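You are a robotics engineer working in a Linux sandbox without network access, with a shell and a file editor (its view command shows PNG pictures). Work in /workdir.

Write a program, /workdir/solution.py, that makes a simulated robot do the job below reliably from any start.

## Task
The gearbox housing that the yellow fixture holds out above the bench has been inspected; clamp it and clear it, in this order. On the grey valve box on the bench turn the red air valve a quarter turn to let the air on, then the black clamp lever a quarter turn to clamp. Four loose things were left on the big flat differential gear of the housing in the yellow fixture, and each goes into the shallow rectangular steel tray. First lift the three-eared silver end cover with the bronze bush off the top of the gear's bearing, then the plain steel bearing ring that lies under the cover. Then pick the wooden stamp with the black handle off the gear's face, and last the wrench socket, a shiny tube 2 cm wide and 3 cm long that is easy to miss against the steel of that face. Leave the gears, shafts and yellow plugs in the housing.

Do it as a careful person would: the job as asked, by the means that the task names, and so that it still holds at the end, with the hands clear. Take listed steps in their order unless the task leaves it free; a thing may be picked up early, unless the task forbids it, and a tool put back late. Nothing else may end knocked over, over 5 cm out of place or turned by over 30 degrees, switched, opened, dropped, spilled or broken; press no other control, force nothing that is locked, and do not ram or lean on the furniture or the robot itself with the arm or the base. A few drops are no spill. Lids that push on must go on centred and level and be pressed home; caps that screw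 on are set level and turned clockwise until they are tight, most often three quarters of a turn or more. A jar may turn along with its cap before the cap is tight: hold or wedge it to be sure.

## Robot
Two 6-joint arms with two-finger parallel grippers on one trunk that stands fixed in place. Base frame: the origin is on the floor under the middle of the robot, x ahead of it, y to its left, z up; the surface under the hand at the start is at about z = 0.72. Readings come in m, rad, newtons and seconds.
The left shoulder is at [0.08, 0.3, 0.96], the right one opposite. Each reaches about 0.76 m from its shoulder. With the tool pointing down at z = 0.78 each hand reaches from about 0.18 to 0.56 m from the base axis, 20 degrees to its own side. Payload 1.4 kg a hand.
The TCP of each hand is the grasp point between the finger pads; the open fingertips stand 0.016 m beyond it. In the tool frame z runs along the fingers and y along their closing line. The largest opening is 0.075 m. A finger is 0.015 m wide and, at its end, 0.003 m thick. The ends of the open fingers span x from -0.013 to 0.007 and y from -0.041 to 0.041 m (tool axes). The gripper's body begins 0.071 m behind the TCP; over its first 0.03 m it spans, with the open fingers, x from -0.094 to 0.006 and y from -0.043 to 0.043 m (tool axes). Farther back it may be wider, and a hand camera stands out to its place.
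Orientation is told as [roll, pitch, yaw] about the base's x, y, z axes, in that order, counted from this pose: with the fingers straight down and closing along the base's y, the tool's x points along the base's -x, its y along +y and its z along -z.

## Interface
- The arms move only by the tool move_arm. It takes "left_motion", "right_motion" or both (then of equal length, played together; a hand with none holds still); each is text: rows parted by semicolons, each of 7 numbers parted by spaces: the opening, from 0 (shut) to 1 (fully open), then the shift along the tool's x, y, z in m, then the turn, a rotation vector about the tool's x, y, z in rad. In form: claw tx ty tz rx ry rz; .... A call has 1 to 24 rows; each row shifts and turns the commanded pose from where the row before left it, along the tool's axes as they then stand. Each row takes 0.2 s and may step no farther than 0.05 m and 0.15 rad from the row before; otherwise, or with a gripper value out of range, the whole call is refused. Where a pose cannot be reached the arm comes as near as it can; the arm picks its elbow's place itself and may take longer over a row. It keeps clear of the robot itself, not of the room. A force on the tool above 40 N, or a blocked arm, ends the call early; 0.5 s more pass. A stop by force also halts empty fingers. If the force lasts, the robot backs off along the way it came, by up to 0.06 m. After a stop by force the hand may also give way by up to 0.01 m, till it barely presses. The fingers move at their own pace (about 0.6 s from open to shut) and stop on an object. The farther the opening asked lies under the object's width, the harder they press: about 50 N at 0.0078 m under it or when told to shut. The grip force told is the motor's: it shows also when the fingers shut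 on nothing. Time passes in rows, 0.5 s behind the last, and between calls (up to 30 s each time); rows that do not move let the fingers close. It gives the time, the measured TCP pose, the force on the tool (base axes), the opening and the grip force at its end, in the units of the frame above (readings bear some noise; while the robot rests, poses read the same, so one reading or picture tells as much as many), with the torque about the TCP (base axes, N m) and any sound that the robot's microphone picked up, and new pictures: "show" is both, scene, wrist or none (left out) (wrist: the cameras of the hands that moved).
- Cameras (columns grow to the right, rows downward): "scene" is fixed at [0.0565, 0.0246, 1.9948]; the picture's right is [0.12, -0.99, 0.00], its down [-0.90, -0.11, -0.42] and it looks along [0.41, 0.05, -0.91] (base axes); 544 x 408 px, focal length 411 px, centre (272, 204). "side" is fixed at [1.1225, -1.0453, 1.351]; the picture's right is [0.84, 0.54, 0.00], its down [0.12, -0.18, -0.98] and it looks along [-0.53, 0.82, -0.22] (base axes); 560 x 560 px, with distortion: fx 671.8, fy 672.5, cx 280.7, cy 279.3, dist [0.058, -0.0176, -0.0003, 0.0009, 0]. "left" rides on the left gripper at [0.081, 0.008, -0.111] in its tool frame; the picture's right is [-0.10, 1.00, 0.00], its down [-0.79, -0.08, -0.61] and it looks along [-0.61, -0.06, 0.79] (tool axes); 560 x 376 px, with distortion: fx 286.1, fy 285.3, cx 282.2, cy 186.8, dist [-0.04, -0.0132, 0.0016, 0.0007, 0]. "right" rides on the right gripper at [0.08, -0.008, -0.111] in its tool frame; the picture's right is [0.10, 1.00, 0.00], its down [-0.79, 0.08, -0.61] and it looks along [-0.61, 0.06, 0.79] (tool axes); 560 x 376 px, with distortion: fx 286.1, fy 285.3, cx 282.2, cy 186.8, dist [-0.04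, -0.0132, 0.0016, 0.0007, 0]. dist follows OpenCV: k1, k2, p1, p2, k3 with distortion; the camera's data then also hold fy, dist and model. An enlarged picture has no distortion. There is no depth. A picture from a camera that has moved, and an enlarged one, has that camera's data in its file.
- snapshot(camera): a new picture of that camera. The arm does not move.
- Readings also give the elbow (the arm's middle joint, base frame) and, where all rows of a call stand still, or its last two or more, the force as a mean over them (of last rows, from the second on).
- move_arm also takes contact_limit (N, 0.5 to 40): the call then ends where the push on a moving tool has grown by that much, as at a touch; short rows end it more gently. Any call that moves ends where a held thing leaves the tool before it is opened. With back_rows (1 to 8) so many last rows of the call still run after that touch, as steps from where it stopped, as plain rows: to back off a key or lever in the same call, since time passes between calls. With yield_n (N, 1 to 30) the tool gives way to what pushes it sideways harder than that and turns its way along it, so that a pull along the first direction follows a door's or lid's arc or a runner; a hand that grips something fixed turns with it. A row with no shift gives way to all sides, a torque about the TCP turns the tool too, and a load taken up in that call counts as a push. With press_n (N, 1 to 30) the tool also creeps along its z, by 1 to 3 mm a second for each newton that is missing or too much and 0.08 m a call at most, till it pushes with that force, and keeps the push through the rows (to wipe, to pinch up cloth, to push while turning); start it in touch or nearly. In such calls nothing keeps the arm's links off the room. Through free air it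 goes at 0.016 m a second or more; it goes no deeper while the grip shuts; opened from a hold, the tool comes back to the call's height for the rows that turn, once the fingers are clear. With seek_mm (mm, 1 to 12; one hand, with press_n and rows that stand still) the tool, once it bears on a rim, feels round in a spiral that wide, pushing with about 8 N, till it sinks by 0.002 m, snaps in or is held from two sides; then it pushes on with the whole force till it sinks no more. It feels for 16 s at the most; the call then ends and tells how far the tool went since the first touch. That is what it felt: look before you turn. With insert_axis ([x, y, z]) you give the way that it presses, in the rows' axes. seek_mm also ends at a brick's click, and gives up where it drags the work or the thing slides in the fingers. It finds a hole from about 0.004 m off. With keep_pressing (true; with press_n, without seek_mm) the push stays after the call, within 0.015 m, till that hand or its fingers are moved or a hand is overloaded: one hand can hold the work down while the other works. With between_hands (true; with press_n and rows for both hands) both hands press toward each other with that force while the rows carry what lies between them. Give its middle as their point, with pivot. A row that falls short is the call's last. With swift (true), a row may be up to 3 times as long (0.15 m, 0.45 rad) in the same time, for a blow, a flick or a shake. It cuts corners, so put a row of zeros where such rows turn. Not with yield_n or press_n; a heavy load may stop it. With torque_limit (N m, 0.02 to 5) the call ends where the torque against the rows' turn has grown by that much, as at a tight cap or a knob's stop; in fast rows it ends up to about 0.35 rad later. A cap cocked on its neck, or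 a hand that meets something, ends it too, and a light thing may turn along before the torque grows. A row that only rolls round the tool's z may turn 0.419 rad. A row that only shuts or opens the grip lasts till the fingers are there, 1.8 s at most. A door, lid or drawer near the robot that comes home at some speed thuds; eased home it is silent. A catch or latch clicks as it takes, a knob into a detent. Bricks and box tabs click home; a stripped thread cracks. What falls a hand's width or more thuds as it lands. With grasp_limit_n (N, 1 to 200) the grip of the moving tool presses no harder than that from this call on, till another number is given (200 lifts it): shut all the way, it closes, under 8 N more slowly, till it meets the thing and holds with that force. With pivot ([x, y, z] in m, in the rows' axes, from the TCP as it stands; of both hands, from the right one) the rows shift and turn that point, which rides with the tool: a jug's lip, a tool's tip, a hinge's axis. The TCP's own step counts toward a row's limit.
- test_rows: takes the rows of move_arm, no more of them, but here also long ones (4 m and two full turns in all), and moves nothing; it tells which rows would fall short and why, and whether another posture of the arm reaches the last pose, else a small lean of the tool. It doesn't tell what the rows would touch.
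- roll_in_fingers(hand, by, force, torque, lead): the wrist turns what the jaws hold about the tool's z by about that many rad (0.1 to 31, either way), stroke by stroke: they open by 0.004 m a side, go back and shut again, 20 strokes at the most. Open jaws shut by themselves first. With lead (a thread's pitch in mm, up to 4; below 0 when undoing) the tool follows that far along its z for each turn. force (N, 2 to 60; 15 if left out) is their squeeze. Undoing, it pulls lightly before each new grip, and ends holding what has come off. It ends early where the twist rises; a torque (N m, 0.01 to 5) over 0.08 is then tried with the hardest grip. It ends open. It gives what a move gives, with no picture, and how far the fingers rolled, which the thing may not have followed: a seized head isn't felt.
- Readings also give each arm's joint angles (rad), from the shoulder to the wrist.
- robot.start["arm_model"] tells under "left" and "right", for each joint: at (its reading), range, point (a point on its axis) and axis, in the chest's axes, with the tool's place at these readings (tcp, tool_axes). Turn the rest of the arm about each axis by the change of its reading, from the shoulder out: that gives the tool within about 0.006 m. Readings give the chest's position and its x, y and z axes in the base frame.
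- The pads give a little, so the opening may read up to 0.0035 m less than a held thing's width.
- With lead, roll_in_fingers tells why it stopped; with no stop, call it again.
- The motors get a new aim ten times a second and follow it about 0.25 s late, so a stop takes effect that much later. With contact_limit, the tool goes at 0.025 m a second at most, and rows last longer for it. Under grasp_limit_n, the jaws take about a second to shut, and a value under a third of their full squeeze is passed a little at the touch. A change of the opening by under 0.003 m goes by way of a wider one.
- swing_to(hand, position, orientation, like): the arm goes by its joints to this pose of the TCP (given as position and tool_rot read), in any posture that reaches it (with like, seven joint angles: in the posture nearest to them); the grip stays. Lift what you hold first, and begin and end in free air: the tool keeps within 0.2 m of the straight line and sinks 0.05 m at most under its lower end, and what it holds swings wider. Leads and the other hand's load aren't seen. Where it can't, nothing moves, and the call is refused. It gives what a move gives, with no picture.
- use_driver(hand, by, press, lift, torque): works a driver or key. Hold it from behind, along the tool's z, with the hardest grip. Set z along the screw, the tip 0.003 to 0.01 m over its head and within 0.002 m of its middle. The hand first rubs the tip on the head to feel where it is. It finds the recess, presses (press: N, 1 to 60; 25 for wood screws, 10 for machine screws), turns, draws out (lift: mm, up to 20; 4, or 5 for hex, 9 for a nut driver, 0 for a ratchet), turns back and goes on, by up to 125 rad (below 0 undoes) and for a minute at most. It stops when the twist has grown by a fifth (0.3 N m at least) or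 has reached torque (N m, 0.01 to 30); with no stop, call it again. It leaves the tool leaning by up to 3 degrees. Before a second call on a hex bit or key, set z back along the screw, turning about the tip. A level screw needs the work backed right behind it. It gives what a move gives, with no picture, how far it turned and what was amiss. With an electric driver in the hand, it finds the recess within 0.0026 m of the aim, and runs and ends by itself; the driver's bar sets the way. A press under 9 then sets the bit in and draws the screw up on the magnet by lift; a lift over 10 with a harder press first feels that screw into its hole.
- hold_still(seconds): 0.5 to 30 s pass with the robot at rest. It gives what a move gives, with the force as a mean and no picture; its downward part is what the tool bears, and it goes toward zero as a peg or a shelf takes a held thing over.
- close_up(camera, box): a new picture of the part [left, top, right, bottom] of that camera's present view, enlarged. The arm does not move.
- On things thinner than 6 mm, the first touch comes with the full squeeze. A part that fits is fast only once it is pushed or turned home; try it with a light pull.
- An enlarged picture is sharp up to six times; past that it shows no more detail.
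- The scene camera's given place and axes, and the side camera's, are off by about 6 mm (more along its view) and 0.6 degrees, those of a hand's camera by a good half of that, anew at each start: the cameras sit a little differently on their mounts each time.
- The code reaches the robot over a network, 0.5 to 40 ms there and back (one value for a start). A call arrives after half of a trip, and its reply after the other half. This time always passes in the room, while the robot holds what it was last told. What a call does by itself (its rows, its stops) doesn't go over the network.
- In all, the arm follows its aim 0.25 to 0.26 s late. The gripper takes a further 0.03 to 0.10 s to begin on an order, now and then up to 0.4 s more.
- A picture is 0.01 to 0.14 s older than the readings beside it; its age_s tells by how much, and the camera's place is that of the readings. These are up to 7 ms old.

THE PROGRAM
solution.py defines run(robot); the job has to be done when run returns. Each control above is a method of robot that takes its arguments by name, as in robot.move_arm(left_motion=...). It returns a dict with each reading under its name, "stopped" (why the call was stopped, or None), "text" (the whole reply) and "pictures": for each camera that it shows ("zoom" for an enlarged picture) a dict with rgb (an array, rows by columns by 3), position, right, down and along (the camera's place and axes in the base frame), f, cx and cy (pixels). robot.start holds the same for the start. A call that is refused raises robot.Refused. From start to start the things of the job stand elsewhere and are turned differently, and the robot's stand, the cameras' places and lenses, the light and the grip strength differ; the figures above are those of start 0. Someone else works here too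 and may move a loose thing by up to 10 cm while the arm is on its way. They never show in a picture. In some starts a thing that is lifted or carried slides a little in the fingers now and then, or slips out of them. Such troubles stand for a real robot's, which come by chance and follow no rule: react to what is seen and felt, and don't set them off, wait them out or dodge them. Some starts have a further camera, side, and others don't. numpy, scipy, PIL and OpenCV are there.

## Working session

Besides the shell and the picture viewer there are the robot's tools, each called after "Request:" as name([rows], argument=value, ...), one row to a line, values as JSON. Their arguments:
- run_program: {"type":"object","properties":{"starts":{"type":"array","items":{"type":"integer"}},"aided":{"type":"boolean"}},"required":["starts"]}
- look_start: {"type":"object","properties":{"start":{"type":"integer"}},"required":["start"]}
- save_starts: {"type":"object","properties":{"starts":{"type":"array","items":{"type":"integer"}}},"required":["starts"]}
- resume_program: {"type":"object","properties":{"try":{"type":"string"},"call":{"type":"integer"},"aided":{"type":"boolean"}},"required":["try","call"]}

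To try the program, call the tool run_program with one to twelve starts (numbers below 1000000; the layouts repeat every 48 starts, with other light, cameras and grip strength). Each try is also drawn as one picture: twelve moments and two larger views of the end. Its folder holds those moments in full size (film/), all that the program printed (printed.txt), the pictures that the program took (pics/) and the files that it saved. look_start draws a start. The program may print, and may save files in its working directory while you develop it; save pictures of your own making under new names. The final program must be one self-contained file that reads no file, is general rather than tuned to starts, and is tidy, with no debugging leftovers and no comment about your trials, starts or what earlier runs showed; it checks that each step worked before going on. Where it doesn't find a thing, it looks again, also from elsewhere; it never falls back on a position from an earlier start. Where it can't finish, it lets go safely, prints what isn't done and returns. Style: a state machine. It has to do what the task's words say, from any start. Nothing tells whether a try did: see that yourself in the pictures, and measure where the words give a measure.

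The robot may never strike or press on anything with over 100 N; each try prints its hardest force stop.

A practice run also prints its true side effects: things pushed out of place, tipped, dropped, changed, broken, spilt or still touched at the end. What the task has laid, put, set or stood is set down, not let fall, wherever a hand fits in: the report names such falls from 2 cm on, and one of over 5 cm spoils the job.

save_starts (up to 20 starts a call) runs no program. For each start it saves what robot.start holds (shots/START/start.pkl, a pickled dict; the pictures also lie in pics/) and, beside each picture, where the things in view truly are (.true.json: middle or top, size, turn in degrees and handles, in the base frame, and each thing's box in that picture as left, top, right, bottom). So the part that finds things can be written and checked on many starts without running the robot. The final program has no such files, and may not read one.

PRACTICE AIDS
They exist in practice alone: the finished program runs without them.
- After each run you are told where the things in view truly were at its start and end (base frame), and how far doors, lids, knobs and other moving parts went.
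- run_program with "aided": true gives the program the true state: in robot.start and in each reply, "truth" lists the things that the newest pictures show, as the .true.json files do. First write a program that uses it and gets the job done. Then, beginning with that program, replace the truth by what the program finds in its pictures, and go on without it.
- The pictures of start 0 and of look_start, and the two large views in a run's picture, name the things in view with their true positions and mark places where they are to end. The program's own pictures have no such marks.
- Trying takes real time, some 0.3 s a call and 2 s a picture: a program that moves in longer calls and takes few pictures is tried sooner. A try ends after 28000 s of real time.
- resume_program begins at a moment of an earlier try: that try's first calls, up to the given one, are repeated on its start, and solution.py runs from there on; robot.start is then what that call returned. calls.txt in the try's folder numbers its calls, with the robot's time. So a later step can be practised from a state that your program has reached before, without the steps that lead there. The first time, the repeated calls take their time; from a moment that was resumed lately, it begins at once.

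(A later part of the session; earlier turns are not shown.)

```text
truly, at the start (base frame, m): red air valve middle [0.58, -0.146, 0.794], turned to 0.0 degrees (shut 0.0, open 90.0); black clamp lever middle [0.596, -0.255, 0.794], turned to 90.0 degrees (shut 0.0, open 90.0); bearing end cover middle [0.63, 0.246, 1.227], turned -90.0 degrees; steel drip tray middle [0.344, -0.192, 0.732], turned 55.0 degrees; bearing outer ring middle [0.627, 0.249, 1.209], turned -90.0 degrees; inspection stamp middle [0.558, 0.208, 1.195], turned -59.0 degrees; socket middle [0.565, 0.29, 1.175], turned -90.0 degrees; taper roller bearing middle [0.56, 0.31, 0.735], turned -90.0 degrees; taper roller bearing middle [0.56, 0.23, 0.735], turned -60.0 degrees; taper roller bearing middle [0.56, 0.15, 0.735], turned -30.0 degrees; blue parts tray middle [0.61, 0.19, 0.729], turned -90.0 degrees; plugs drawer middle [0.386, -0.07, 0.597], slid to 0.0 (shut 0.0, open 0.36); taper roller bearing middle [0.56, 0.07, 0.735], turned 0.0 degrees; bolts drawer middle [0.386, -0.57, 0.597], slid to 0.0 (shut 0.0, open 0.36); differential gear middle [0.627, 0.249, 1.111], turned -39.0 degrees; gauge plunger middle [0.64, -0.63, 0.801], slid to -0.0 (shut 0.0, open 0.037)
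truly, at the end (base frame, m): red air valve middle [0.596, -0.13, 0.794], turned to 90.0 degrees (shut 0.0, open 90.0); black clamp lever middle [0.58, -0.271, 0.794], turned to -0.0 degrees (shut 0.0, open 90.0); bearing end cover middle [0.368, -0.238, 0.734], turned -148.0 degrees; steel drip tray middle [0.344, -0.192, 0.732], turned 55.0 degrees; bearing outer ring middle [0.299, -0.196, 0.732], turned -171.0 degrees; inspection stamp middle [0.326, -0.129, 0.758], turned -122.0 degrees; socket middle [0.423, -0.184, 0.738], turned -137.0 degrees; differential gear middle [0.627, 0.249, 1.111], turned -39.0 degrees; taper roller bearing middle [0.56, 0.31, 0.735], turned -90.0 degrees; taper roller bearing middle [0.56, 0.23, 0.735], turned -60.0 degrees; taper roller bearing middle [0.56, 0.15, 0.735], turned -30.0 degrees; short-pinion output shaft middle [0.682, 0.135, 1.082], turned -22.0 degrees; blue parts tray middle [0.61, 0.19, 0.729], turned -90.0 degrees; taper roller bearing middle [0.56, 0.07, 0.735], turned 0.0 degrees; bronze bush middle [0.368, -0.238, 0.745], slid to 0.0 (shut 0.0, open 0.011); gearbox housing middle [0.706, 0.218, 1.061], turned -39.0 degrees
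truly, parts that move: red air valve turns from 0 (shut) to 90 (open) degrees: 0 at the start, 0 to 90 on the way, 90 at the end; black clamp lever turns from 0 (shut) to 90 (open) degrees: 90 at the start, -0 to 90 on the way, -0 at the end; plugs drawer slides from 0 (shut) to 360 (open) mm: 0 at the start, 0 to 0 on the way, 0 at the end; bolts drawer slides from 0 (shut) to 360 (open) mm: 0 at the start, 0 to 0 on the way, 0 at the end; gauge plunger slides from 0 (shut) to 37 (open) mm: -0 at the start, -0 to -0 on the way, -0 at the end; gauge lifting lever turns from 0 (shut) to 60 (open) degrees: -0 at the start, -0 to -0 on the way, -0 at the end; bronze bush slides from 0 (shut) to 11 (open) mm: 0 at the start, 0 to 0 on the way, 0 at the end; yellow clamp jaw slides from -3 (shut) to 40 (open) mm: 0.7 at the start, 0.7 to 0.7 on the way, 0.7 at the end
Setback: the left arm stopped in row 9 (left hand): the held thing left the tool; the commanded pose is now the measured one.
All done.

start 9004: the program ran to its end; ended at 441 s after 255 calls; force stops 0; side effects: none; picture: runs/088_start9004/film.png
truly, at the start (base frame, m): red air valve middle [0.53, -0.146, 0.794], turned to 0.0 degrees (shut 0.0, open 90.0); black clamp lever middle [0.546, -0.255, 0.794], turned to 90.0 degrees (shut 0.0, open 90.0); bearing end cover middle [0.58, 0.246, 1.227], turned -90.0 degrees; steel drip tray middle [0.343, -0.111, 0.732], turned -4.0 degrees; bearing outer ring middle [0.577, 0.249, 1.209], turned -90.0 degrees; inspection stamp middle [0.508, 0.208, 1.195], turned -59.0 degrees; socket middle [0.515, 0.29, 1.175], turned -90.0 degrees; taper roller bearing middle [0.51, 0.31, 0.735], turned -90.0 degrees; taper roller bearing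 middle [0.51, 0.23, 0.735], turned -60.0 degrees; taper roller bearing middle [0.51, 0.15, 0.735], turned -30.0 degrees; blue parts tray middle [0.56, 0.19, 0.729], turned -90.0 degrees; taper roller bearing middle [0.51, 0.07, 0.735], turned 0.0 degrees; differential gear middle [0.577, 0.249, 1.111], turned -39.0 degrees; plugs drawer middle [0.336, -0.07, 0.597], slid to 0.0 (shut 0.0, open 0.36); gauge plunger middle [0.59, -0.63, 0.801], slid to -0.0 (shut 0.0, open 0.037); bolts drawer middle [0.336, -0.57, 0.597], slid to 0.0 (shut 0.0, open 0.36)
truly, at the end (base frame, m): red air valve middle [0.546, -0.13, 0.794], turned to 90.0 degrees (shut 0.0, open 90.0); black clamp lever middle [0.53, -0.271, 0.794], turned to -0.0 degrees (shut 0.0, open 90.0); bearing end cover middle [0.352, -0.148, 0.734], turned -141.0 degrees; steel drip tray middle [0.343, -0.111, 0.732], turned -4.0 degrees; bearing outer ring middle [0.318, -0.053, 0.732], turned 136.0 degrees; inspection stamp middle [0.385, -0.064, 0.758], turned -106.0 degrees; socket middle [0.29, -0.178, 0.738], turned -148.0 degrees; differential gear middle [0.577, 0.249, 1.111], turned -39.0 degrees; taper roller bearing middle [0.51, 0.31, 0.735], turned -90.0 degrees; taper roller bearing middle [0.51, 0.23, 0.735], turned -60.0 degrees; taper roller bearing middle [0.51, 0.15, 0.735], turned -30.0 degrees; short-pinion output shaft middle [0.632, 0.135, 1.082], turned -22.0 degrees; blue parts tray middle [0.56, 0.19, 0.729], turned -90.0 degrees; gauge lifting lever middle [0.595, -0.674, 0.858], turned to -0.0 degrees (shut 0.0, open 60.0); gauge plunger middle [0.59, -0.63, 0.801], slid to -0.0 (shut 0.0, open 0.037); taper roller bearing middle [0.51, 0.07, 0.735], turned 0.0 degrees
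truly, parts that move: red air valve turns from 0 (shut) to 90 (open) degrees: 0 at the start, 0 to 90 on the way, 90 at the end; black clamp lever turns from 0 (shut) to 90 (open) degrees: 90 at the start, -0 to 90 on the way, -0 at the end; plugs drawer slides from 0 (shut) to 360 (open) mm: 0 at the start, 0 to 0 on the way, 0 at the end; gauge plunger slides from 0 (shut) to 37 (open) mm: -0 at the start, -0 to -0 on the way, -0 at the end; bolts drawer slides from 0 (shut) to 360 (open) mm: 0 at the start, 0 to 0 on the way, 0 at the end; gauge lifting lever turns from 0 (shut) to 60 (open) degrees: -0 at the start, -0 to -0 on the way, -0 at the end; bronze bush slides from 0 (shut) to 11 (open) mm: 0 at the start, 0 to 0 on the way, 0 at the end; yellow clamp jaw slides from -3 (shut) to 40 (open) mm: 0.7 at the start, 0.7 to 0.7 on the way, 0.7 at the end
All done.

start 9005: the program ran to its end; ended at 434 s after 257 calls; force stops 0; side effects: none; picture: runs/088_start9005/film.png
truly, at the start (base frame, m): red air valve middle [0.58, -0.146, 0.794], turned to 0.0 degrees (shut 0.0, open 90.0); black clamp lever middle [0.596, -0.255, 0.794], turned to 90.0 degrees (shut 0.0, open 90.0); bearing end cover middle [0.63, 0.246, 1.227], turned -90.0 degrees; steel drip tray middle [0.388, -0.047, 0.732], turned 8.0 degrees; bearing outer ring middle [0.627, 0.249, 1.209], turned -90.0 degrees; inspection stamp middle [0.558, 0.208, 1.195], turned -59.0 degrees; socket middle [0.565, 0.29, 1.175], turned -90.0 degrees; taper roller bearing middle [0.56, 0.31, 0.735], turned -90.0 degrees; taper roller bearing middle [0.56, 0.23, 0.735], turned -60.0 degrees; taper roller bearing middle [0.56, 0.15, 0.735], turned -30.0 degrees; blue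 parts tray middle [0.61, 0.19, 0.729], turned -90.0 degrees; plugs drawer middle [0.386, -0.07, 0.597], slid to 0.0 (shut 0.0, open 0.36); taper roller bearing middle [0.56, 0.07, 0.735], turned 0.0 degrees; bolts drawer middle [0.386, -0.57, 0.597], slid to 0.0 (shut 0.0, open 0.36); differential gear middle [0.627, 0.249, 1.111], turned -39.0 degrees; gauge power key middle [0.628, -0.63, 0.855], slid to -0.0 (shut 0.0, open 0.002)
truly, at the end (base frame, m): red air valve middle [0.596, -0.13, 0.794], turned to 90.0 degrees (shut 0.0, open 90.0); black clamp lever middle [0.58, -0.271, 0.794], turned to -0.0 degrees (shut 0.0, open 90.0); bearing end cover middle [0.404, -0.079, 0.734], turned -135.0 degrees; steel drip tray middle [0.388, -0.047, 0.732], turned 8.0 degrees; bearing outer ring middle [0.352, -0.004, 0.732], turned -69.0 degrees; inspection stamp middle [0.421, 0.017, 0.758], turned -98.0 degrees; socket middle [0.35, -0.125, 0.738], turned -137.0 degrees; differential gear middle [0.627, 0.249, 1.111], turned -39.0 degrees; taper roller bearing middle [0.56, 0.31, 0.735], turned -90.0 degrees; taper roller bearing middle [0.56, 0.23, 0.735], turned -60.0 degrees; taper roller bearing middle [0.56, 0.15, 0.735], turned -30.0 degrees; short-pinion output shaft middle [0.682, 0.135, 1.082], turned -22.0 degrees; blue parts tray middle [0.61, 0.19, 0.729], turned -90.0 degrees; taper roller bearing middle [0.56, 0.07, 0.735], turned 0.0 degrees; gauge power key middle [0.628, -0.63, 0.855], slid to -0.0 (shut 0.0, open 0.002); gearbox housing middle [0.706, 0.218, 1.061], turned -39.0 degrees
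truly, parts that move: red air valve turns from 0 (shut) to 90 (open) degrees: 0 at the start, 0 to 90 on the way, 90 at the end; black clamp lever turns from 0 (shut) to 90 (open) degrees: 90 at the start, -0 to 90 on the way, -0 at the end; plugs drawer slides from 0 (shut) to 360 (open) mm: 0 at the start, 0 to 0 on the way, 0 at the end; bolts drawer slides from 0 (shut) to 360 (open) mm: 0 at the start, 0 to 0 on the way, 0 at the end; gauge power key slides from 0 (shut) to 2 (open) mm: -0 at the start, -0 to -0 on the way, -0 at the end; gauge plunger slides from 0 (shut) to 37 (open) mm: -0 at the start, -0 to -0 on the way, -0 at the end; gauge lifting lever turns from 0 (shut) to 60 (open) degrees: -0 at the start, -0 to -0 on the way, -0 at the end; bronze bush slides from 0 (shut) to 11 (open) mm: 0 at the start, 0 to 0 on the way, 0 at the end
All done.

start 9006: the program ran to its end; ended at 422 s after 235 calls; force stops 0; side effects: none; picture: runs/088_start9006/film.png
truly, at the start (base frame, m): red air valve middle [0.58, -0.096, 0.794], turned to 0.0 degrees (shut 0.0, open 90.0); black clamp lever middle [0.596, -0.205, 0.794], turned to 90.0 degrees (shut 0.0, open 90.0); bearing end cover middle [0.63, 0.296, 1.227], turned -90.0 degrees; steel drip tray middle [0.405, -0.151, 0.732], turned 164.0 degrees; bearing outer ring middle [0.627, 0.299, 1.209], turned -90.0 degrees; inspection stamp middle [0.558, 0.258, 1.195], turned -59.0 degrees; socket middle [0.565, 0.34, 1.175], turned -90.0 degrees; taper roller bearing middle [0.56, 0.28, 0.735], turned -60.0 degrees; taper roller bearing middle [0.56, 0.36, 0.735], turned -90.0 degrees; taper roller bearing middle [0.56, 0.2, 0.735], turned -30.0 degrees; taper roller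 bearing middle [0.56, 0.12, 0.735], turned 0.0 degrees; blue parts tray middle [0.61, 0.24, 0.729], turned -90.0 degrees; gauge power key middle [0.628, -0.58, 0.855], slid to -0.0 (shut 0.0, open 0.002); gauge plunger middle [0.64, -0.58, 0.801], slid to -0.0 (shut 0.0, open 0.037); differential gear middle [0.627, 0.299, 1.111], turned -39.0 degrees; plugs drawer middle [0.386, -0.02, 0.597], slid to 0.0 (shut 0.0, open 0.36)
truly, at the end (base frame, m): red air valve middle [0.596, -0.08, 0.794], turned to 90.0 degrees (shut 0.0, open 90.0); black clamp lever middle [0.58, -0.221, 0.794], turned to -0.0 degrees (shut 0.0, open 90.0); bearing end cover middle [0.401, -0.191, 0.734], turned -141.0 degrees; steel drip tray middle [0.405, -0.151, 0.732], turned 164.0 degrees; bearing outer ring middle [0.386, -0.097, 0.732], turned -162.0 degrees; inspection stamp middle [0.457, -0.107, 0.758], turned -107.0 degrees; socket middle [0.335, -0.146, 0.738], turned -121.0 degrees; differential gear middle [0.627, 0.299, 1.111], turned -39.0 degrees; taper roller bearing middle [0.56, 0.2, 0.735], turned -30.0 degrees; short-pinion output shaft middle [0.682, 0.185, 1.082], turned -22.0 degrees; blue parts tray middle [0.61, 0.24, 0.729], turned -90.0 degrees; taper roller bearing middle [0.56, 0.12, 0.735], turned 0.0 degrees; gearbox housing middle [0.706, 0.268, 1.061], turned -39.0 degrees; wide-gear output shaft middle [0.758, 0.311, 1.079], turned -5.0 degrees; bolts drawer middle [0.386, -0.52, 0.597], slid to 0.0 (shut 0.0, open 0.36); gauge plunger middle [0.64, -0.58, 0.801], slid to -0.0 (shut 0.0, open 0.037)
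truly, parts that move: red air valve turns from 0 (shut) to 90 (open) degrees: 0 at the start, 0 to 90 on the way, 90 at the end; black clamp lever turns from 0 (shut) to 90 (open) degrees: 90 at the start, -0 to 90 on the way, -0 at the end; gauge power key slides from 0 (shut) to 2 (open) mm: -0 at the start, -0 to -0 on the way, -0 at the end; gauge plunger slides from 0 (shut) to 37 (open) mm: -0 at the start, -0 to -0 on the way, -0 at the end; plugs drawer slides from 0 (shut) to 360 (open) mm: 0 at the start, 0 to 0 on the way, 0 at the end; bronze bush slides from 0 (shut) to 11 (open) mm: 0 at the start, 0 to 0 on the way, 0 at the end; gauge lifting lever turns from 0 (shut) to 60 (open) degrees: -0 at the start, -0 to -0 on the way, -0 at the end; bolts drawer slides from 0 (shut) to 360 (open) mm: 0 at the start, 0 to 0 on the way, 0 at the end
All done.

start 9007: the program ran to its end; ended at 462 s after 261 calls; force stops 0; side effects: none; picture: runs/088_start9007/film.png
truly, at the start (base frame, m): red air valve middle [0.63, -0.146, 0.794], turned to 0.0 degrees (shut 0.0, open 90.0); black clamp lever middle [0.646, -0.255, 0.794], turned to 90.0 degrees (shut 0.0, open 90.0); bearing end cover middle [0.68, 0.246, 1.227], turned -90.0 degrees; steel drip tray middle [0.396, -0.098, 0.732], turned -133.0 degrees; bearing outer ring middle [0.677, 0.249, 1.209], turned -90.0 degrees; inspection stamp middle [0.608, 0.208, 1.195], turned -59.0 degrees; socket middle [0.615, 0.29, 1.175], turned -90.0 degrees; taper roller bearing middle [0.61, 0.31, 0.735], turned -90.0 degrees; taper roller bearing middle [0.61, 0.23, 0.735], turned -60.0 degrees; taper roller bearing middle [0.61, 0.15, 0.735], turned -30.0 degrees; blue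 parts tray middle [0.66, 0.19, 0.729], turned -90.0 degrees; taper roller bearing middle [0.61, 0.07, 0.735], turned 0.0 degrees; plugs drawer middle [0.436, -0.07, 0.597], slid to 0.0 (shut 0.0, open 0.36); differential gear middle [0.677, 0.249, 1.111], turned -39.0 degrees; short-pinion output shaft middle [0.732, 0.135, 1.082], turned -22.0 degrees
truly, at the end (base frame, m): red air valve middle [0.646, -0.13, 0.794], turned to 90.0 degrees (shut 0.0, open 90.0); black clamp lever middle [0.63, -0.271, 0.794], turned to -0.0 degrees (shut 0.0, open 90.0); bearing end cover middle [0.414, -0.145, 0.734], turned -123.0 degrees; steel drip tray middle [0.396, -0.098, 0.732], turned -133.0 degrees; bearing outer ring middle [0.377, -0.05, 0.732], turned -93.0 degrees; inspection stamp middle [0.314, -0.075, 0.758], turned -92.0 degrees; socket middle [0.464, -0.11, 0.738], turned -78.0 degrees; differential gear middle [0.677, 0.249, 1.111], turned -39.0 degrees; taper roller bearing middle [0.61, 0.23, 0.735], turned -60.0 degrees; taper roller bearing middle [0.61, 0.31, 0.735], turned -90.0 degrees; taper roller bearing middle [0.61, 0.15, 0.735], turned -30.0 degrees; short-pinion output shaft middle [0.732, 0.135, 1.082], turned -22.0 degrees; blue parts tray middle [0.66, 0.19, 0.729], turned -90.0 degrees; taper roller bearing middle [0.61, 0.07, 0.735], turned 0.0 degrees; gearbox housing middle [0.756, 0.218, 1.061], turned -39.0 degrees; wide-gear output shaft middle [0.808, 0.261, 1.079], turned -5.0 degrees
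truly, parts that move: red air valve turns from 0 (shut) to 90 (open) degrees: 0 at the start, 0 to 90 on the way, 90 at the end; black clamp lever turns from 0 (shut) to 90 (open) degrees: 90 at the start, -0 to 90 on the way, -0 at the end; plugs drawer slides from 0 (shut) to 360 (open) mm: 0 at the start, 0 to 0 on the way, 0 at the end; gauge plunger slides from 0 (shut) to 37 (open) mm: -0 at the start, -0 to -0 on the way, -0 at the end; gauge lifting lever turns from 0 (shut) to 60 (open) degrees: -0 at the start, -0 to -0 on the way, -0 at the end; bronze bush slides from 0 (shut) to 11 (open) mm: 0 at the start, 0 to 0 on the way, 0 at the end; bolts drawer slides from 0 (shut) to 360 (open) mm: 0 at the start, 0 to 0 on the way, 0 at the end; yellow clamp jaw slides from -3 (shut) to 40 (open) mm: 0.7 at the start, 0.7 to 0.7 on the way, 0.7 at the end
All done.

start 9008: the program ran to its end; ended at 445 s after 252 calls; force stops 0; side effects: none; picture: runs/088_start9008/film.png
truly, at the start (base frame, m): red air valve middle [0.58, -0.146, 0.794], turned to 0.0 degrees (shut 0.0, open 90.0); black clamp lever middle [0.596, -0.255, 0.794], turned to 90.0 degrees (shut 0.0, open 90.0); bearing end cover middle [0.63, 0.246, 1.227], turned -90.0 degrees; steel drip tray middle [0.34, -0.202, 0.732], turned 163.0 degrees; bearing outer ring middle [0.627, 0.249, 1.209], turned -90.0 degrees; inspection stamp middle [0.558, 0.208, 1.195], turned -59.0 degrees; socket middle [0.565, 0.29, 1.175], turned -90.0 degrees; taper roller bearing middle [0.56, 0.31, 0.735], turned -90.0 degrees; taper roller bearing middle [0.56, 0.23, 0.735], turned -60.0 degrees; taper roller bearing middle [0.56, 0.15, 0.735], turned -30.0 degrees;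 blue parts tray middle [0.61, 0.19, 0.729], turned -90.0 degrees; plugs drawer middle [0.386, -0.07, 0.597], slid to 0.0 (shut 0.0, open 0.36); taper roller bearing middle [0.56, 0.07, 0.735], turned 0.0 degrees; bolts drawer middle [0.386, -0.57, 0.597], slid to 0.0 (shut 0.0, open 0.36); differential gear middle [0.627, 0.249, 1.111], turned -39.0 degrees; gauge power key middle [0.628, -0.63, 0.855], slid to -0.0 (shut 0.0, open 0.002)
truly, at the end (base frame, m): red air valve middle [0.596, -0.13, 0.794], turned to 90.0 degrees (shut 0.0, open 90.0); black clamp lever middle [0.58, -0.271, 0.794], turned to -0.0 degrees (shut 0.0, open 90.0); bearing end cover middle [0.342, -0.243, 0.734], turned -148.0 degrees; steel drip tray middle [0.34, -0.202, 0.732], turned 163.0 degrees; bearing outer ring middle [0.328, -0.151, 0.732], turned -100.0 degrees; inspection stamp middle [0.4, -0.152, 0.758], turned -111.0 degrees; socket middle [0.274, -0.25, 0.738], turned -165.0 degrees; differential gear middle [0.627, 0.249, 1.111], turned -39.0 degrees; taper roller bearing middle [0.56, 0.23, 0.735], turned -60.0 degrees; taper roller bearing middle [0.56, 0.31, 0.735], turned -90.0 degrees; taper roller bearing middle [0.56, 0.15, 0.735], turned -30.0 degrees; short-pinion output shaft middle [0.682, 0.135, 1.082], turned -22.0 degrees; blue parts tray middle [0.61, 0.19, 0.729], turned -90.0 degrees; taper roller bearing middle [0.56, 0.07, 0.735], turned 0.0 degrees; bronze bush middle [0.342, -0.243, 0.745], slid to 0.0 (shut 0.0, open 0.011); gauge power key middle [0.628, -0.63, 0.855], slid to -0.0 (shut 0.0, open 0.002)
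truly, parts that move: red air valve turns from 0 (shut) to 90 (open) degrees: 0 at the start, 0 to 90 on the way, 90 at the end; black clamp lever turns from 0 (shut) to 90 (open) degrees: 90 at the start, -0 to 90 on the way, -0 at the end; plugs drawer slides from 0 (shut) to 360 (open) mm: 0 at the start, 0 to 0 on the way, 0 at the end; bolts drawer slides from 0 (shut) to 360 (open) mm: 0 at the start, 0 to 0 on the way, 0 at the end; gauge power key slides from 0 (shut) to 2 (open) mm: -0 at the start, -0 to -0 on the way, -0 at the end; gauge plunger slides from 0 (shut) to 37 (open) mm: -0 at the start, -0 to -0 on the way, -0 at the end; gauge lifting lever turns from 0 (shut) to 60 (open) degrees: -0 at the start, -0 to -0 on the way, -0 at the end; bronze bush slides from 0 (shut) to 11 (open) mm: 0 at the start, 0 to 0 on the way, 0 at the end
All done.

start 9009: the program ran to its end; ended at 505 s after 305 calls; force stops 0; side effects: none; picture: runs/088_start9009/film.png
truly, at the start (base frame, m): red air valve middle [0.63, -0.146, 0.794], turned to 0.0 degrees (shut 0.0, open 90.0); black clamp lever middle [0.646, -0.255, 0.794], turned to 90.0 degrees (shut 0.0, open 90.0); bearing end cover middle [0.68, 0.246, 1.227], turned -90.0 degrees; steel drip tray middle [0.382, -0.171, 0.732], turned -75.0 degrees; bearing outer ring middle [0.677, 0.249, 1.209], turned -90.0 degrees; inspection stamp middle [0.608, 0.208, 1.195], turned -59.0 degrees; socket middle [0.615, 0.29, 1.175], turned -90.0 degrees; taper roller bearing middle [0.61, 0.31, 0.735], turned -90.0 degrees; taper roller bearing middle [0.61, 0.23, 0.735], turned -60.0 degrees; taper roller bearing middle [0.61, 0.15, 0.735], turned -30.0 degrees; blue parts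 tray middle [0.66, 0.19, 0.729], turned -90.0 degrees; taper roller bearing middle [0.61, 0.07, 0.735], turned 0.0 degrees; differential gear middle [0.677, 0.249, 1.111], turned -39.0 degrees; plugs drawer middle [0.436, -0.07, 0.597], slid to 0.0 (shut 0.0, open 0.36); bolts drawer middle [0.436, -0.57, 0.597], slid to 0.0 (shut 0.0, open 0.36); short-pinion output shaft middle [0.732, 0.135, 1.082], turned -22.0 degrees
truly, at the end (base frame, m): red air valve middle [0.646, -0.13, 0.794], turned to 90.0 degrees (shut 0.0, open 90.0); black clamp lever middle [0.63, -0.271, 0.794], turned to -0.0 degrees (shut 0.0, open 90.0); bearing end cover middle [0.424, -0.178, 0.734], turned -131.0 degrees; steel drip tray middle [0.382, -0.171, 0.732], turned -75.0 degrees; bearing outer ring middle [0.324, -0.153, 0.732], turned -160.0 degrees; inspection stamp middle [0.333, -0.221, 0.758], turned -83.0 degrees; socket middle [0.427, -0.098, 0.738], turned -132.0 degrees; differential gear middle [0.677, 0.249, 1.111], turned -39.0 degrees; taper roller bearing middle [0.61, 0.23, 0.735], turned -60.0 degrees; taper roller bearing middle [0.61, 0.31, 0.735], turned -90.0 degrees; taper roller bearing middle [0.61, 0.15, 0.735], turned -30.0 degrees; short-pinion output shaft middle [0.732, 0.135, 1.082], turned -22.0 degrees; blue parts tray middle [0.66, 0.19, 0.729], turned -90.0 degrees; taper roller bearing middle [0.61, 0.07, 0.735], turned 0.0 degrees; gearbox housing middle [0.756, 0.218, 1.061], turned -39.0 degrees; wide-gear output shaft middle [0.808, 0.261, 1.079], turned -5.0 degrees
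truly, parts that move: red air valve turns from 0 (shut) to 90 (open) degrees: 0 at the start, 0 to 90 on the way, 90 at the end; black clamp lever turns from 0 (shut) to 90 (open) degrees: 90 at the start, -0 to 90 on the way, -0 at the end; plugs drawer slides from 0 (shut) to 360 (open) mm: 0 at the start, 0 to 0 on the way, 0 at the end; bolts drawer slides from 0 (shut) to 360 (open) mm: 0 at the start, 0 to 0 on the way, 0 at the end; gauge plunger slides from 0 (shut) to 37 (open) mm: -0 at the start, -0 to -0 on the way, -0 at the end; gauge lifting lever turns from 0 (shut) to 60 (open) degrees: -0 at the start, -0 to -0 on the way, -0 at the end; bronze bush slides from 0 (shut) to 11 (open) mm: 0 at the start, 0 to 0 on the way, 0 at the end; yellow clamp jaw slides from -3 (shut) to 40 (open) mm: 0.7 at the start, 0.7 to 0.7 on the way, 0.7 at the end
All done.

start 9010: the program ran to its end; ended at 420 s after 243 calls; force stops 0; side effects: none; picture: runs/088_start9010/film.png
truly, at the start (base frame, m): red air valve middle [0.58, -0.096, 0.794], turned to 0.0 degrees (shut 0.0, open 90.0); black clamp lever middle [0.596, -0.205, 0.794], turned to 90.0 degrees (shut 0.0, open 90.0); bearing end cover middle [0.63, 0.296, 1.227], turned -90.0 degrees; steel drip tray middle [0.376, -0.155, 0.732], turned -155.0 degrees; bearing outer ring middle [0.627, 0.299, 1.209], turned -90.0 degrees; inspection stamp middle [0.558, 0.258, 1.195], turned -59.0 degrees; socket middle [0.565, 0.34, 1.175], turned -90.0 degrees; taper roller bearing middle [0.56, 0.28, 0.735], turned -60.0 degrees; taper roller bearing middle [0.56, 0.36, 0.735], turned -90.0 degrees; taper roller bearing middle [0.56, 0.2, 0.735], turned -30.0 degrees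; taper roller bearing middle [0.56, 0.12, 0.735], turned 0.0 degrees; blue parts tray middle [0.61, 0.24, 0.729], turned -90.0 degrees; bolts drawer middle [0.386, -0.52, 0.597], slid to 0.0 (shut 0.0, open 0.36); gauge plunger middle [0.64, -0.58, 0.801], slid to -0.0 (shut 0.0, open 0.037); differential gear middle [0.627, 0.299, 1.111], turned -39.0 degrees; plugs drawer middle [0.386, -0.02, 0.597], slid to 0.0 (shut 0.0, open 0.36)
truly, at the end (base frame, m): red air valve middle [0.596, -0.08, 0.794], turned to 90.0 degrees (shut 0.0, open 90.0); black clamp lever middle [0.58, -0.221, 0.794], turned to -0.0 degrees (shut 0.0, open 90.0); bearing end cover middle [0.408, -0.184, 0.734], turned -144.0 degrees; steel drip tray middle [0.376, -0.155, 0.732], turned -155.0 degrees; bearing outer ring middle [0.328, -0.123, 0.732], turned 174.0 degrees; inspection stamp middle [0.39, -0.089, 0.758], turned -110.0 degrees; socket middle [0.365, -0.244, 0.738], turned -128.0 degrees; differential gear middle [0.627, 0.299, 1.111], turned -39.0 degrees; taper roller bearing middle [0.56, 0.28, 0.735], turned -60.0 degrees; taper roller bearing middle [0.56, 0.36, 0.735], turned -90.0 degrees; taper roller bearing middle [0.56, 0.2, 0.735], turned -30.0 degrees; short-pinion output shaft middle [0.682, 0.185, 1.082], turned -22.0 degrees; blue parts tray middle [0.61, 0.24, 0.729], turned -90.0 degrees; taper roller bearing middle [0.56, 0.12, 0.735], turned 0.0 degrees; gearbox housing middle [0.706, 0.268, 1.061], turned -39.0 degrees; wide-gear output shaft middle [0.758, 0.311, 1.079], turned -5.0 degrees
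truly, parts that move: red air valve turns from 0 (shut) to 90 (open) degrees: 0 at the start, 0 to 90 on the way, 90 at the end; black clamp lever turns from 0 (shut) to 90 (open) degrees: 90 at the start, -0 to 90 on the way, -0 at the end; bolts drawer slides from 0 (shut) to 360 (open) mm: 0 at the start, 0 to 0 on the way, 0 at the end; gauge plunger slides from 0 (shut) to 37 (open) mm: -0 at the start, -0 to -0 on the way, -0 at the end; plugs drawer slides from 0 (shut) to 360 (open) mm: 0 at the start, 0 to 0 on the way, 0 at the end; bronze bush slides from 0 (shut) to 11 (open) mm: 0 at the start, 0 to 0 on the way, 0 at the end; yellow clamp jaw slides from -3 (shut) to 40 (open) mm: 0.7 at the start, 0.7 to 0.7 on the way, 0.7 at the end; gauge lifting lever turns from 0 (shut) to 60 (open) degrees: -0 at the start, -0 to -0 on the way, -0 at the end
All done.

start 9011: the program ran to its end; ended at 509 s after 297 calls; force stops 0; side effects: none; picture: runs/088_start9011/film.png
truly, at the start (base frame, m): red air valve middle [0.58, -0.046, 0.794], turned to 0.0 degrees (shut 0.0, open 90.0); black clamp lever middle [0.596, -0.155, 0.794], turned to 90.0 degrees (shut 0.0, open 90.0); bearing end cover middle [0.63, 0.346, 1.227], turned -90.0 degrees; steel drip tray middle [0.406, -0.059, 0.732], turned 4.0 degrees; bearing outer ring middle [0.627, 0.349, 1.209], turned -90.0 degrees; inspection stamp middle [0.558, 0.308, 1.195], turned -59.0 degrees; socket middle [0.565, 0.39, 1.175], turned -90.0 degrees; taper roller bearing middle [0.56, 0.33, 0.735], turned -60.0 degrees; taper roller bearing middle [0.56, 0.25, 0.735], turned -30.0 degrees; taper roller bearing middle [0.56, 0.41, 0.735], turned -90.0 degrees; gauge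 power key middle [0.628, -0.53, 0.855], slid to -0.0 (shut 0.0, open 0.002); taper roller bearing middle [0.56, 0.17, 0.735], turned 0.0 degrees; gauge plunger middle [0.64, -0.53, 0.801], slid to -0.0 (shut 0.0, open 0.037); blue parts tray middle [0.61, 0.29, 0.729], turned -90.0 degrees; gauge lifting lever middle [0.645, -0.574, 0.858], turned to -0.0 degrees (shut 0.0, open 60.0); differential gear middle [0.627, 0.349, 1.111], turned -39.0 degrees
truly, at the end (base frame, m): red air valve middle [0.596, -0.03, 0.794], turned to 90.0 degrees (shut 0.0, open 90.0); black clamp lever middle [0.58, -0.171, 0.794], turned to -0.0 degrees (shut 0.0, open 90.0); bearing end cover middle [0.413, -0.101, 0.734], turned -134.0 degrees; steel drip tray middle [0.406, -0.059, 0.732], turned 4.0 degrees; bearing outer ring middle [0.373, -0.014, 0.732], turned -119.0 degrees; inspection stamp middle [0.442, 0.002, 0.758], turned -71.0 degrees; socket middle [0.349, -0.083, 0.738], turned -135.0 degrees; differential gear middle [0.627, 0.349, 1.111], turned -39.0 degrees; short-pinion output shaft middle [0.682, 0.235, 1.082], turned -22.0 degrees; taper roller bearing middle [0.56, 0.33, 0.735], turned -60.0 degrees; taper roller bearing middle [0.56, 0.25, 0.735], turned -30.0 degrees; taper roller bearing middle [0.56, 0.41, 0.735], turned -90.0 degrees; taper roller bearing middle [0.56, 0.17, 0.735], turned 0.0 degrees; blue parts tray middle [0.61, 0.29, 0.729], turned -90.0 degrees; gauge power key middle [0.628, -0.53, 0.855], slid to -0.0 (shut 0.0, open 0.002); gearbox housing middle [0.706, 0.318, 1.061], turned -39.0 degrees
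truly, parts that move: red air valve turns from 0 (shut) to 90 (open) degrees: 0 at the start, 0 to 90 on the way, 90 at the end; black clamp lever turns from 0 (shut) to 90 (open) degrees: 90 at the start, -0 to 90 on the way, -0 at the end; gauge power key slides from 0 (shut) to 2 (open) mm: -0 at the start, -0 to -0 on the way, -0 at the end; gauge plunger slides from 0 (shut) to 37 (open) mm: -0 at the start, -0 to -0 on the way, -0 at the end; gauge lifting lever turns from 0 (shut) to 60 (open) degrees: -0 at the start, -0 to -0 on the way, -0 at the end; plugs drawer slides from 0 (shut) to 360 (open) mm: 0 at the start, 0 to 0 on the way, 0 at the end; bronze bush slides from 0 (shut) to 11 (open) mm: 0 at the start, 0 to 0 on the way, 0 at the end; bolts drawer slides from 0 (shut) to 360 (open) mm: 0 at the start, 0 to 0 on the way, 0 at the end
All done.
```

```bash
cd /workdir; python /tmp/ends.py 088; cat /tmp/ends.py | head -40; cat /tmp/sheet.py; ls runs/088_start9001/pics | tail -70 | grep png | tr '\n' ' '; tail -90 runs/088_start9001/calls.txt | cut -c1-150
```

```text
import sys,glob,cv2,numpy as np
ims=[]
for d in sorted(glob.glob('/workdir/runs/%s_start*'%sys.argv[1])):
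    f=sorted(glob.glob(d+'/pics/*_left.png')+glob.glob(d+'/pics/*_right.png'))[-1]
    im=cv2.resize(cv2.imread(f)[:270,70:490],(280,180),interpolation=cv2.INTER_AREA); cv2.putText(im,d.split('start')[1],(4,14),0,0.5,(0,255,255),1); ims.append(im)
while len(ims)%4: ims.append(ims[0]*0)
cv2.imwrite('/tmp/s1.png',np.vstack([np.hstack(ims[i:i+4]) for i in range(0,len(ims),4)]))
import sys, cv2, numpy as np
d=sys.argv[1]; out=sys.argv[2]; names=sys.argv[3:]
ims=[]
for n in names:
    im=cv2.imread(f'{d}/pics/{n}.png'); s=min(400/im.shape[1],300/im.shape[0]); im=cv2.resize(im,None,fx=s,fy=s,interpolation=cv2.INTER_AREA)
    c=np.zeros((300,400,3),np.uint8); c[:im.shape[0],:im.shape[1]]=im[:300,:400]; cv2.putText(c,n,(5,15),0,0.5,(0,255,255),1); ims.append(c)
while len(ims)%4: ims.append(np.zeros((300,400,3),np.uint8))
cv2.imwrite(out,np.vstack([np.hstack(ims[i:i+4]) for i in range(0,len(ims),4)]))
135_zoom.png 138_scene.png 139_zoom.png 141_scene.png 142_zoom.png 143_zoom.png 148_left.png 151_left.png 154_left.png 156_scene.png 157_zoom.png 159_scene.png 160_zoom.png 162_scene.png 163_zoom.png 164_zoom.png 165_zoom.png 170_left.png 173_left.png 177_left.png 181_left.png 184_scene.png 185_zoom.png 187_left.png 188_scene.png 189_zoom.png 191_scene.png 192_zoom.png 194_scene.png 195_zoom.png 196_zoom.png 201_left.png 204_left.png 208_left.png 211_left.png 91 130.6 s move_arm
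92 131.5 s move_arm
93 132.5 s move_arm
94 133.6 s move_arm
95 134.5 s move_arm
96 135.4 s move_arm
97 136.4 s move_arm
98 137.3 s move_arm
99 138.6 s move_arm
100 140.0 s move_arm
101 141.5 s move_arm
102 142.9 s move_arm
103 144.4 s move_arm
104 148.0 s move_arm
105 148.0 s snapshot
106 149.4 s close_up
107 157.1 s move_arm
108 158.2 s move_arm
109 159.0 s swing_to
110 162.7 s move_arm
111 162.7 s snapshot
112 163.9 s close_up
113 164.5 s close_up
114 184.9 s move_arm
115 184.9 s snapshot
116 185.9 s close_up
117 188.2 s move_arm
118 188.2 s snapshot
119 189.7 s close_up
120 190.2 s close_up
121 215.9 s move_arm
122 217.6 s move_arm
123 218.6 s hold_still
124 218.6 s snapshot
125 222.5 s move_arm
126 223.5 s hold_still
127 223.5 s snapshot
128 240.5 s hold_still
129 240.5 s snapshot
130 244.4 s move_arm
131 244.4 s snapshot
132 245.6 s close_up
133 248.0 s move_arm
134 248.0 s snapshot
135 249.3 s close_up
136 251.6 s move_arm
137 251.6 s snapshot
138 252.5 s close_up
139 252.9 s close_up
140 253.0 s close_up
141 277.5 s move_arm
142 279.1 s move_arm
143 280.1 s hold_still
144 280.1 s snapshot
145 284.3 s move_arm
146 285.3 s hold_still
147 285.3 s snapshot
148 308.1 s move_arm
149 309.1 s hold_still
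150 309.1 s snapshot
151 329.0 s move_arm
152 330.0 s hold_still
153 330.0 s snapshot
154 347.2 s move_arm
155 347.2 s snapshot
156 347.3 s close_up
157 349.1 s hold_still
158 349.1 s snapshot
159 349.7 s snapshot
160 350.3 s close_up
161 352.5 s move_arm
162 352.5 s snapshot
163 353.5 s close_up
164 356.0 s move_arm
165 356.1 s snapshot
166 357.0 s close_up
167 357.5 s close_up
168 381.9 s move_arm
169 383.5 s move_arm
170 384.5 s hold_still
171 384.5 s snapshot
172 388.4 s move_arm
173 389.4 s hold_still
174 389.4 s snapshot
175 409.0 s move_arm
176 410.1 s hold_still
177 410.1 s snapshot
178 427.3 s move_arm
179 428.3 s hold_still
180 428.4 s snapshot
```

View /tmp/s1.png

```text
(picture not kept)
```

View /workdir/runs/088_start9001/film.png

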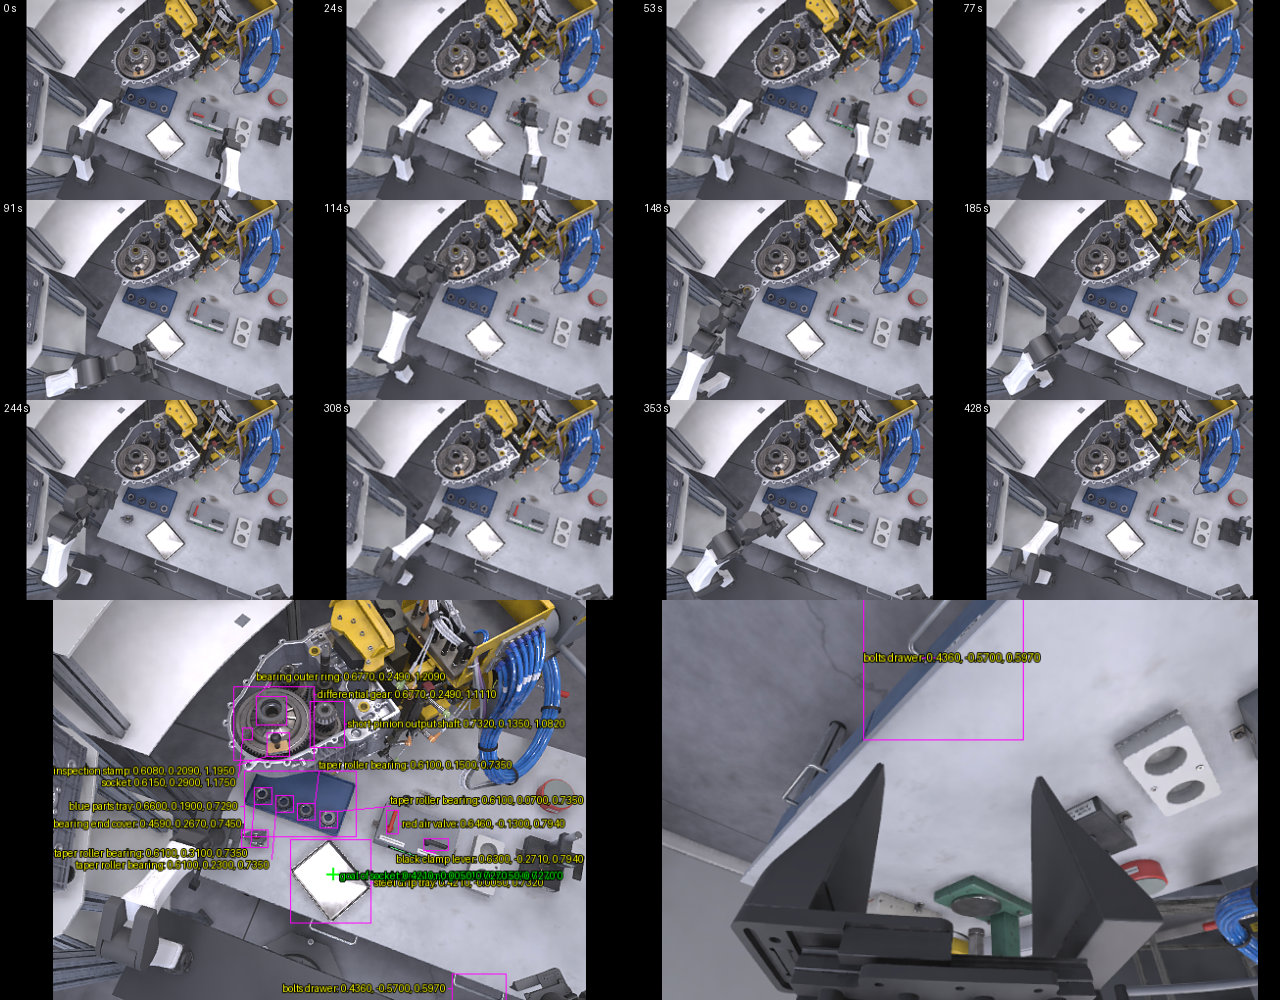

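```bash
cd /workdir; cmp solution.py dev/final_088.py && echo same; sed -n 470,520p solution.py; sed -n 880,900p solution.py; sed -n 1064,1095p solution.py; ls runs/088_start9001/pics | grep png | tail -48 | tr '\n' ' '; ls -t dev /tmp/*.py | head -60 | tr '\n' ' '
```

```text
same
    """The things, moved together to fit a view, and the fit.

    They slide by up to reach and rise (m), and turn by up to swing and tilt (degrees)."""
    spread = np.r_[np.broadcast_to(reach, 2), rise, np.radians([tilt, tilt, swing])]
    for border, most in ((-999, 150), (4, 600)):
        fit = Fit(Sketch(view, things, others, border, most), things[0].at, np.diag(spread), samples, 0.005, allowed)
        things = [fit.carried(thing) for thing in things]
        spread, samples = np.minimum(spread, np.repeat([0.004, 0.08], 3)), 500
    return things, fit


def likeliest(finds):
    """Of pairs of something and its fit, the one that the picture bears out best."""
    return max(finds, key=lambda find: find[1].edges)


def recognise(view, part, spot, reach, others):
    """How a part lies near a spot on a surface, beside other things, and how well that fits the view.

    It is tried on its rests, and then as leaning on something."""
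    steps = np.arange(-reach, reach + 0.001, 0.003)
    shifts = np.array([(x, y, 0) for x, y in product(steps, steps) if math.hypot(x, y) < reach + 0.005])
    shifts = shifts[np.min([other.distance(spot + shifts + UP * 0.015) for other in others], axis=0) > 0.005]
    if not len(shifts):
        return None, 0.0
    turns, found = np.broadcast_to(np.eye(3), (len(shifts), 3, 3)), []
    for (tilt, twist), play in [(rest, 2) for rest in part.rests] + [(lean, 18) for lean in part.leans]:
        if play > 2 and max(score for _, score in found) > 0.6:
            break
        guesses = []
        for heading in range(0, 360, 15):
            thing = Thing(part.shape, spot, spin(heading) @ rot([0, math.radians(tilt), 0]) @ spin(twist))
            thing = thing.shifted(spot - thing.footprint()[0])
            merits = Sketch(view, [thing], most=150).scores(turns, shifts, 3.0)[0]
            guesses.append((merits.max(), thing.shifted(shifts[merits.argmax()])))
        for _, thing in sorted(guesses, key=lambda guess: -guess[0])[:2]:
            (thing,), fit = seek(view, [thing], 0.005, 10, samples=1000, tilt=play)
            doubt = 0.005 * play + 0.3 * np.mean(~view.unblocked(thing.hull()))
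            found.append((thing, min(fit.edges, Sketch(view, [thing]).all_round()) - doubt))
    return max(found, key=lambda pair: pair[1])


def patches(mask):
    """The middles of the patches in a mask, the largest first."""
    _, _, stats, middles = cv2.connectedComponentsWithStats(np.uint8(mask))
    areas = stats[1:, cv2.CC_STAT_AREA]
    return [middles[1 + k] for k in np.argsort(-areas) if areas[k] >= 8]


def odd_spot(view, gear, others):
    """Where a small upright thing breaks the circles of the gear's turned face, and how clearly."""
    ruled_out: list = field(default_factory=list)  # what was mistaken for it, or could not be got at


class Cell:
    """What the cameras have shown of the work place."""

    def __init__(self, robot, hands):
        self.robot, self.hands = robot, hands
        self.cover = Part('end cover', COVER, 0.019, 0.004, 0.045, (0.028, 0.033), (1, 1), 0.008,
                          [(0, 0), (180, 0), *product([138], np.linspace(22, 98, 9))],
                          list(product((22, 48, 158), (0, 60))),
                          [Pinch(0, 25, 29), Pinch(0, 14, 54), Pinch(25, 4, 20), Pinch(24, 9.5, 19, (0, 0, 1)),
                           Pinch(41, 4, 18, (0, 1, 0), 120)], 0.02)
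        self.ring = Part('bearing ring', RING, -0.003, 0.0, 0.075, (0.063, 0.071), (-1, -1), 0.007,
                         [(0, 0), (180, 0)], [(22, 0), (158, 0)],
                         [Pinch(30, 8, 9), Pinch(0, 8, 68.6)], 0.012)
        self.stamp = Part('stamp', STAMP, 0.041, 0.003, 0.050, (0.010, 0.028), (1, -1), -0.004,
                          [(0, 0), (103, 0), (91, 90)], [(25, 0), (25, 90), (65, 0), (65, 90), (115, 90)],
                          [Pinch(0, 57, 26), Pinch(0, 31, 14)])
        self.socket = Part('socket', SOCKET, 0.011, 0.004, 0.042, (0.016, 0.031), (-1, 1), 0.0,
                           [(0, 0), (85, 0)], [],
                                  for angle in range(0, 360, 20))
        return thing, fit.edges

    def find_fallen(self, part, sights):
        """Any way up, in the likeliest of some sights: a view, a spot and a reach. A wide one holds more look-alikes.

        A doubtful likeness does not count while the part may still stand on the gear. Unless the part has just been
        laid in the tray, it calls for a nearer look."""
        found, most = None, SURE if part.thing is part.stood and not part.searches else 0.37
        for view, spot, reach in sights:
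            fits = [self.recognise(view, part, spot, reach)]
            if part is self.ring and spot[2] > HIGH_UP:
                fits.append(self.leaning_ring(view))
            thing, score = max(fits, key=lambda pair: pair[1])
            if score - 0.8 * reach > most:
                found, most = thing, score - 0.8 * reach
            if most > 0.55:
                break
        if found:
            sure = most > SURE or not part.searches and part.thing and self.in_tray(part.thing)
            part.thing, part.place = found, 'tray' if sure and self.in_tray(found) else 'astray'
        return found is not None


# ---------------------------------------------------------------- ways for the hand that clears the gear

SLOPE = 0.4  # of the way down to a part on the gear
HOLDS = np.array([(11, 0), (8, 1.5), (8, 3), (5, 3), (4, 0)]) / 1000  # of the fingertips: past a part's middle, raised
COLUMN = (0.99, 1.1, 1.27)  # heights of the stops in the free column of air between the robot and the housing


class Grip(NamedTuple):
081_scene.png 083_scene.png 088_left.png 091_scene.png 092_zoom.png 094_left.png 098_left.png 103_left.png 106_left.png 126_scene.png 127_zoom.png 133_scene.png 134_zoom.png 135_zoom.png 138_scene.png 139_zoom.png 141_scene.png 142_zoom.png 143_zoom.png 148_left.png 151_left.png 154_left.png 156_scene.png 157_zoom.png 159_scene.png 160_zoom.png 162_scene.png 163_zoom.png 164_zoom.png 165_zoom.png 170_left.png 173_left.png 177_left.png 181_left.png 184_scene.png 185_zoom.png 187_left.png 188_scene.png 189_zoom.png 191_scene.png 192_zoom.png 194_scene.png 195_zoom.png 196_zoom.png 201_left.png 204_left.png 208_left.png 211_left.png /tmp/ends.py /tmp/sheet.py /tmp/cube.py /tmp/edit3.py /tmp/edit2.py /tmp/edit1.py  dev: final_088.py hook6.py debug.py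 hook5.py resume.json u7.py u6.py u5.py u4.py u3.py u2.py above2.pkl u1.py mkabove2.py final_078.py so6.py so5.py so4.py so3.py so2.py sock.pkl mksock.py probe.py so1.py final_074.py tr7.py tr6.py sl1.py tr5.py final_071.py tr4.py tr3.py tr2.py tr1.py e4.py e3.py st7.py e2.py st6.py e1.py st5.py st4.py b8.py b4.py b7.py hook4.py b6.py lib.py b5.py b3.py b2.py b1.py 
```

```bash
cd /workdir; python /tmp/sheet.py runs/088_start9001 /tmp/s2.png 139_zoom 142_zoom 143_zoom 151_left 154_left 163_zoom 164_zoom 165_zoom
```

```text
(no output)
```

View /tmp/s2.png

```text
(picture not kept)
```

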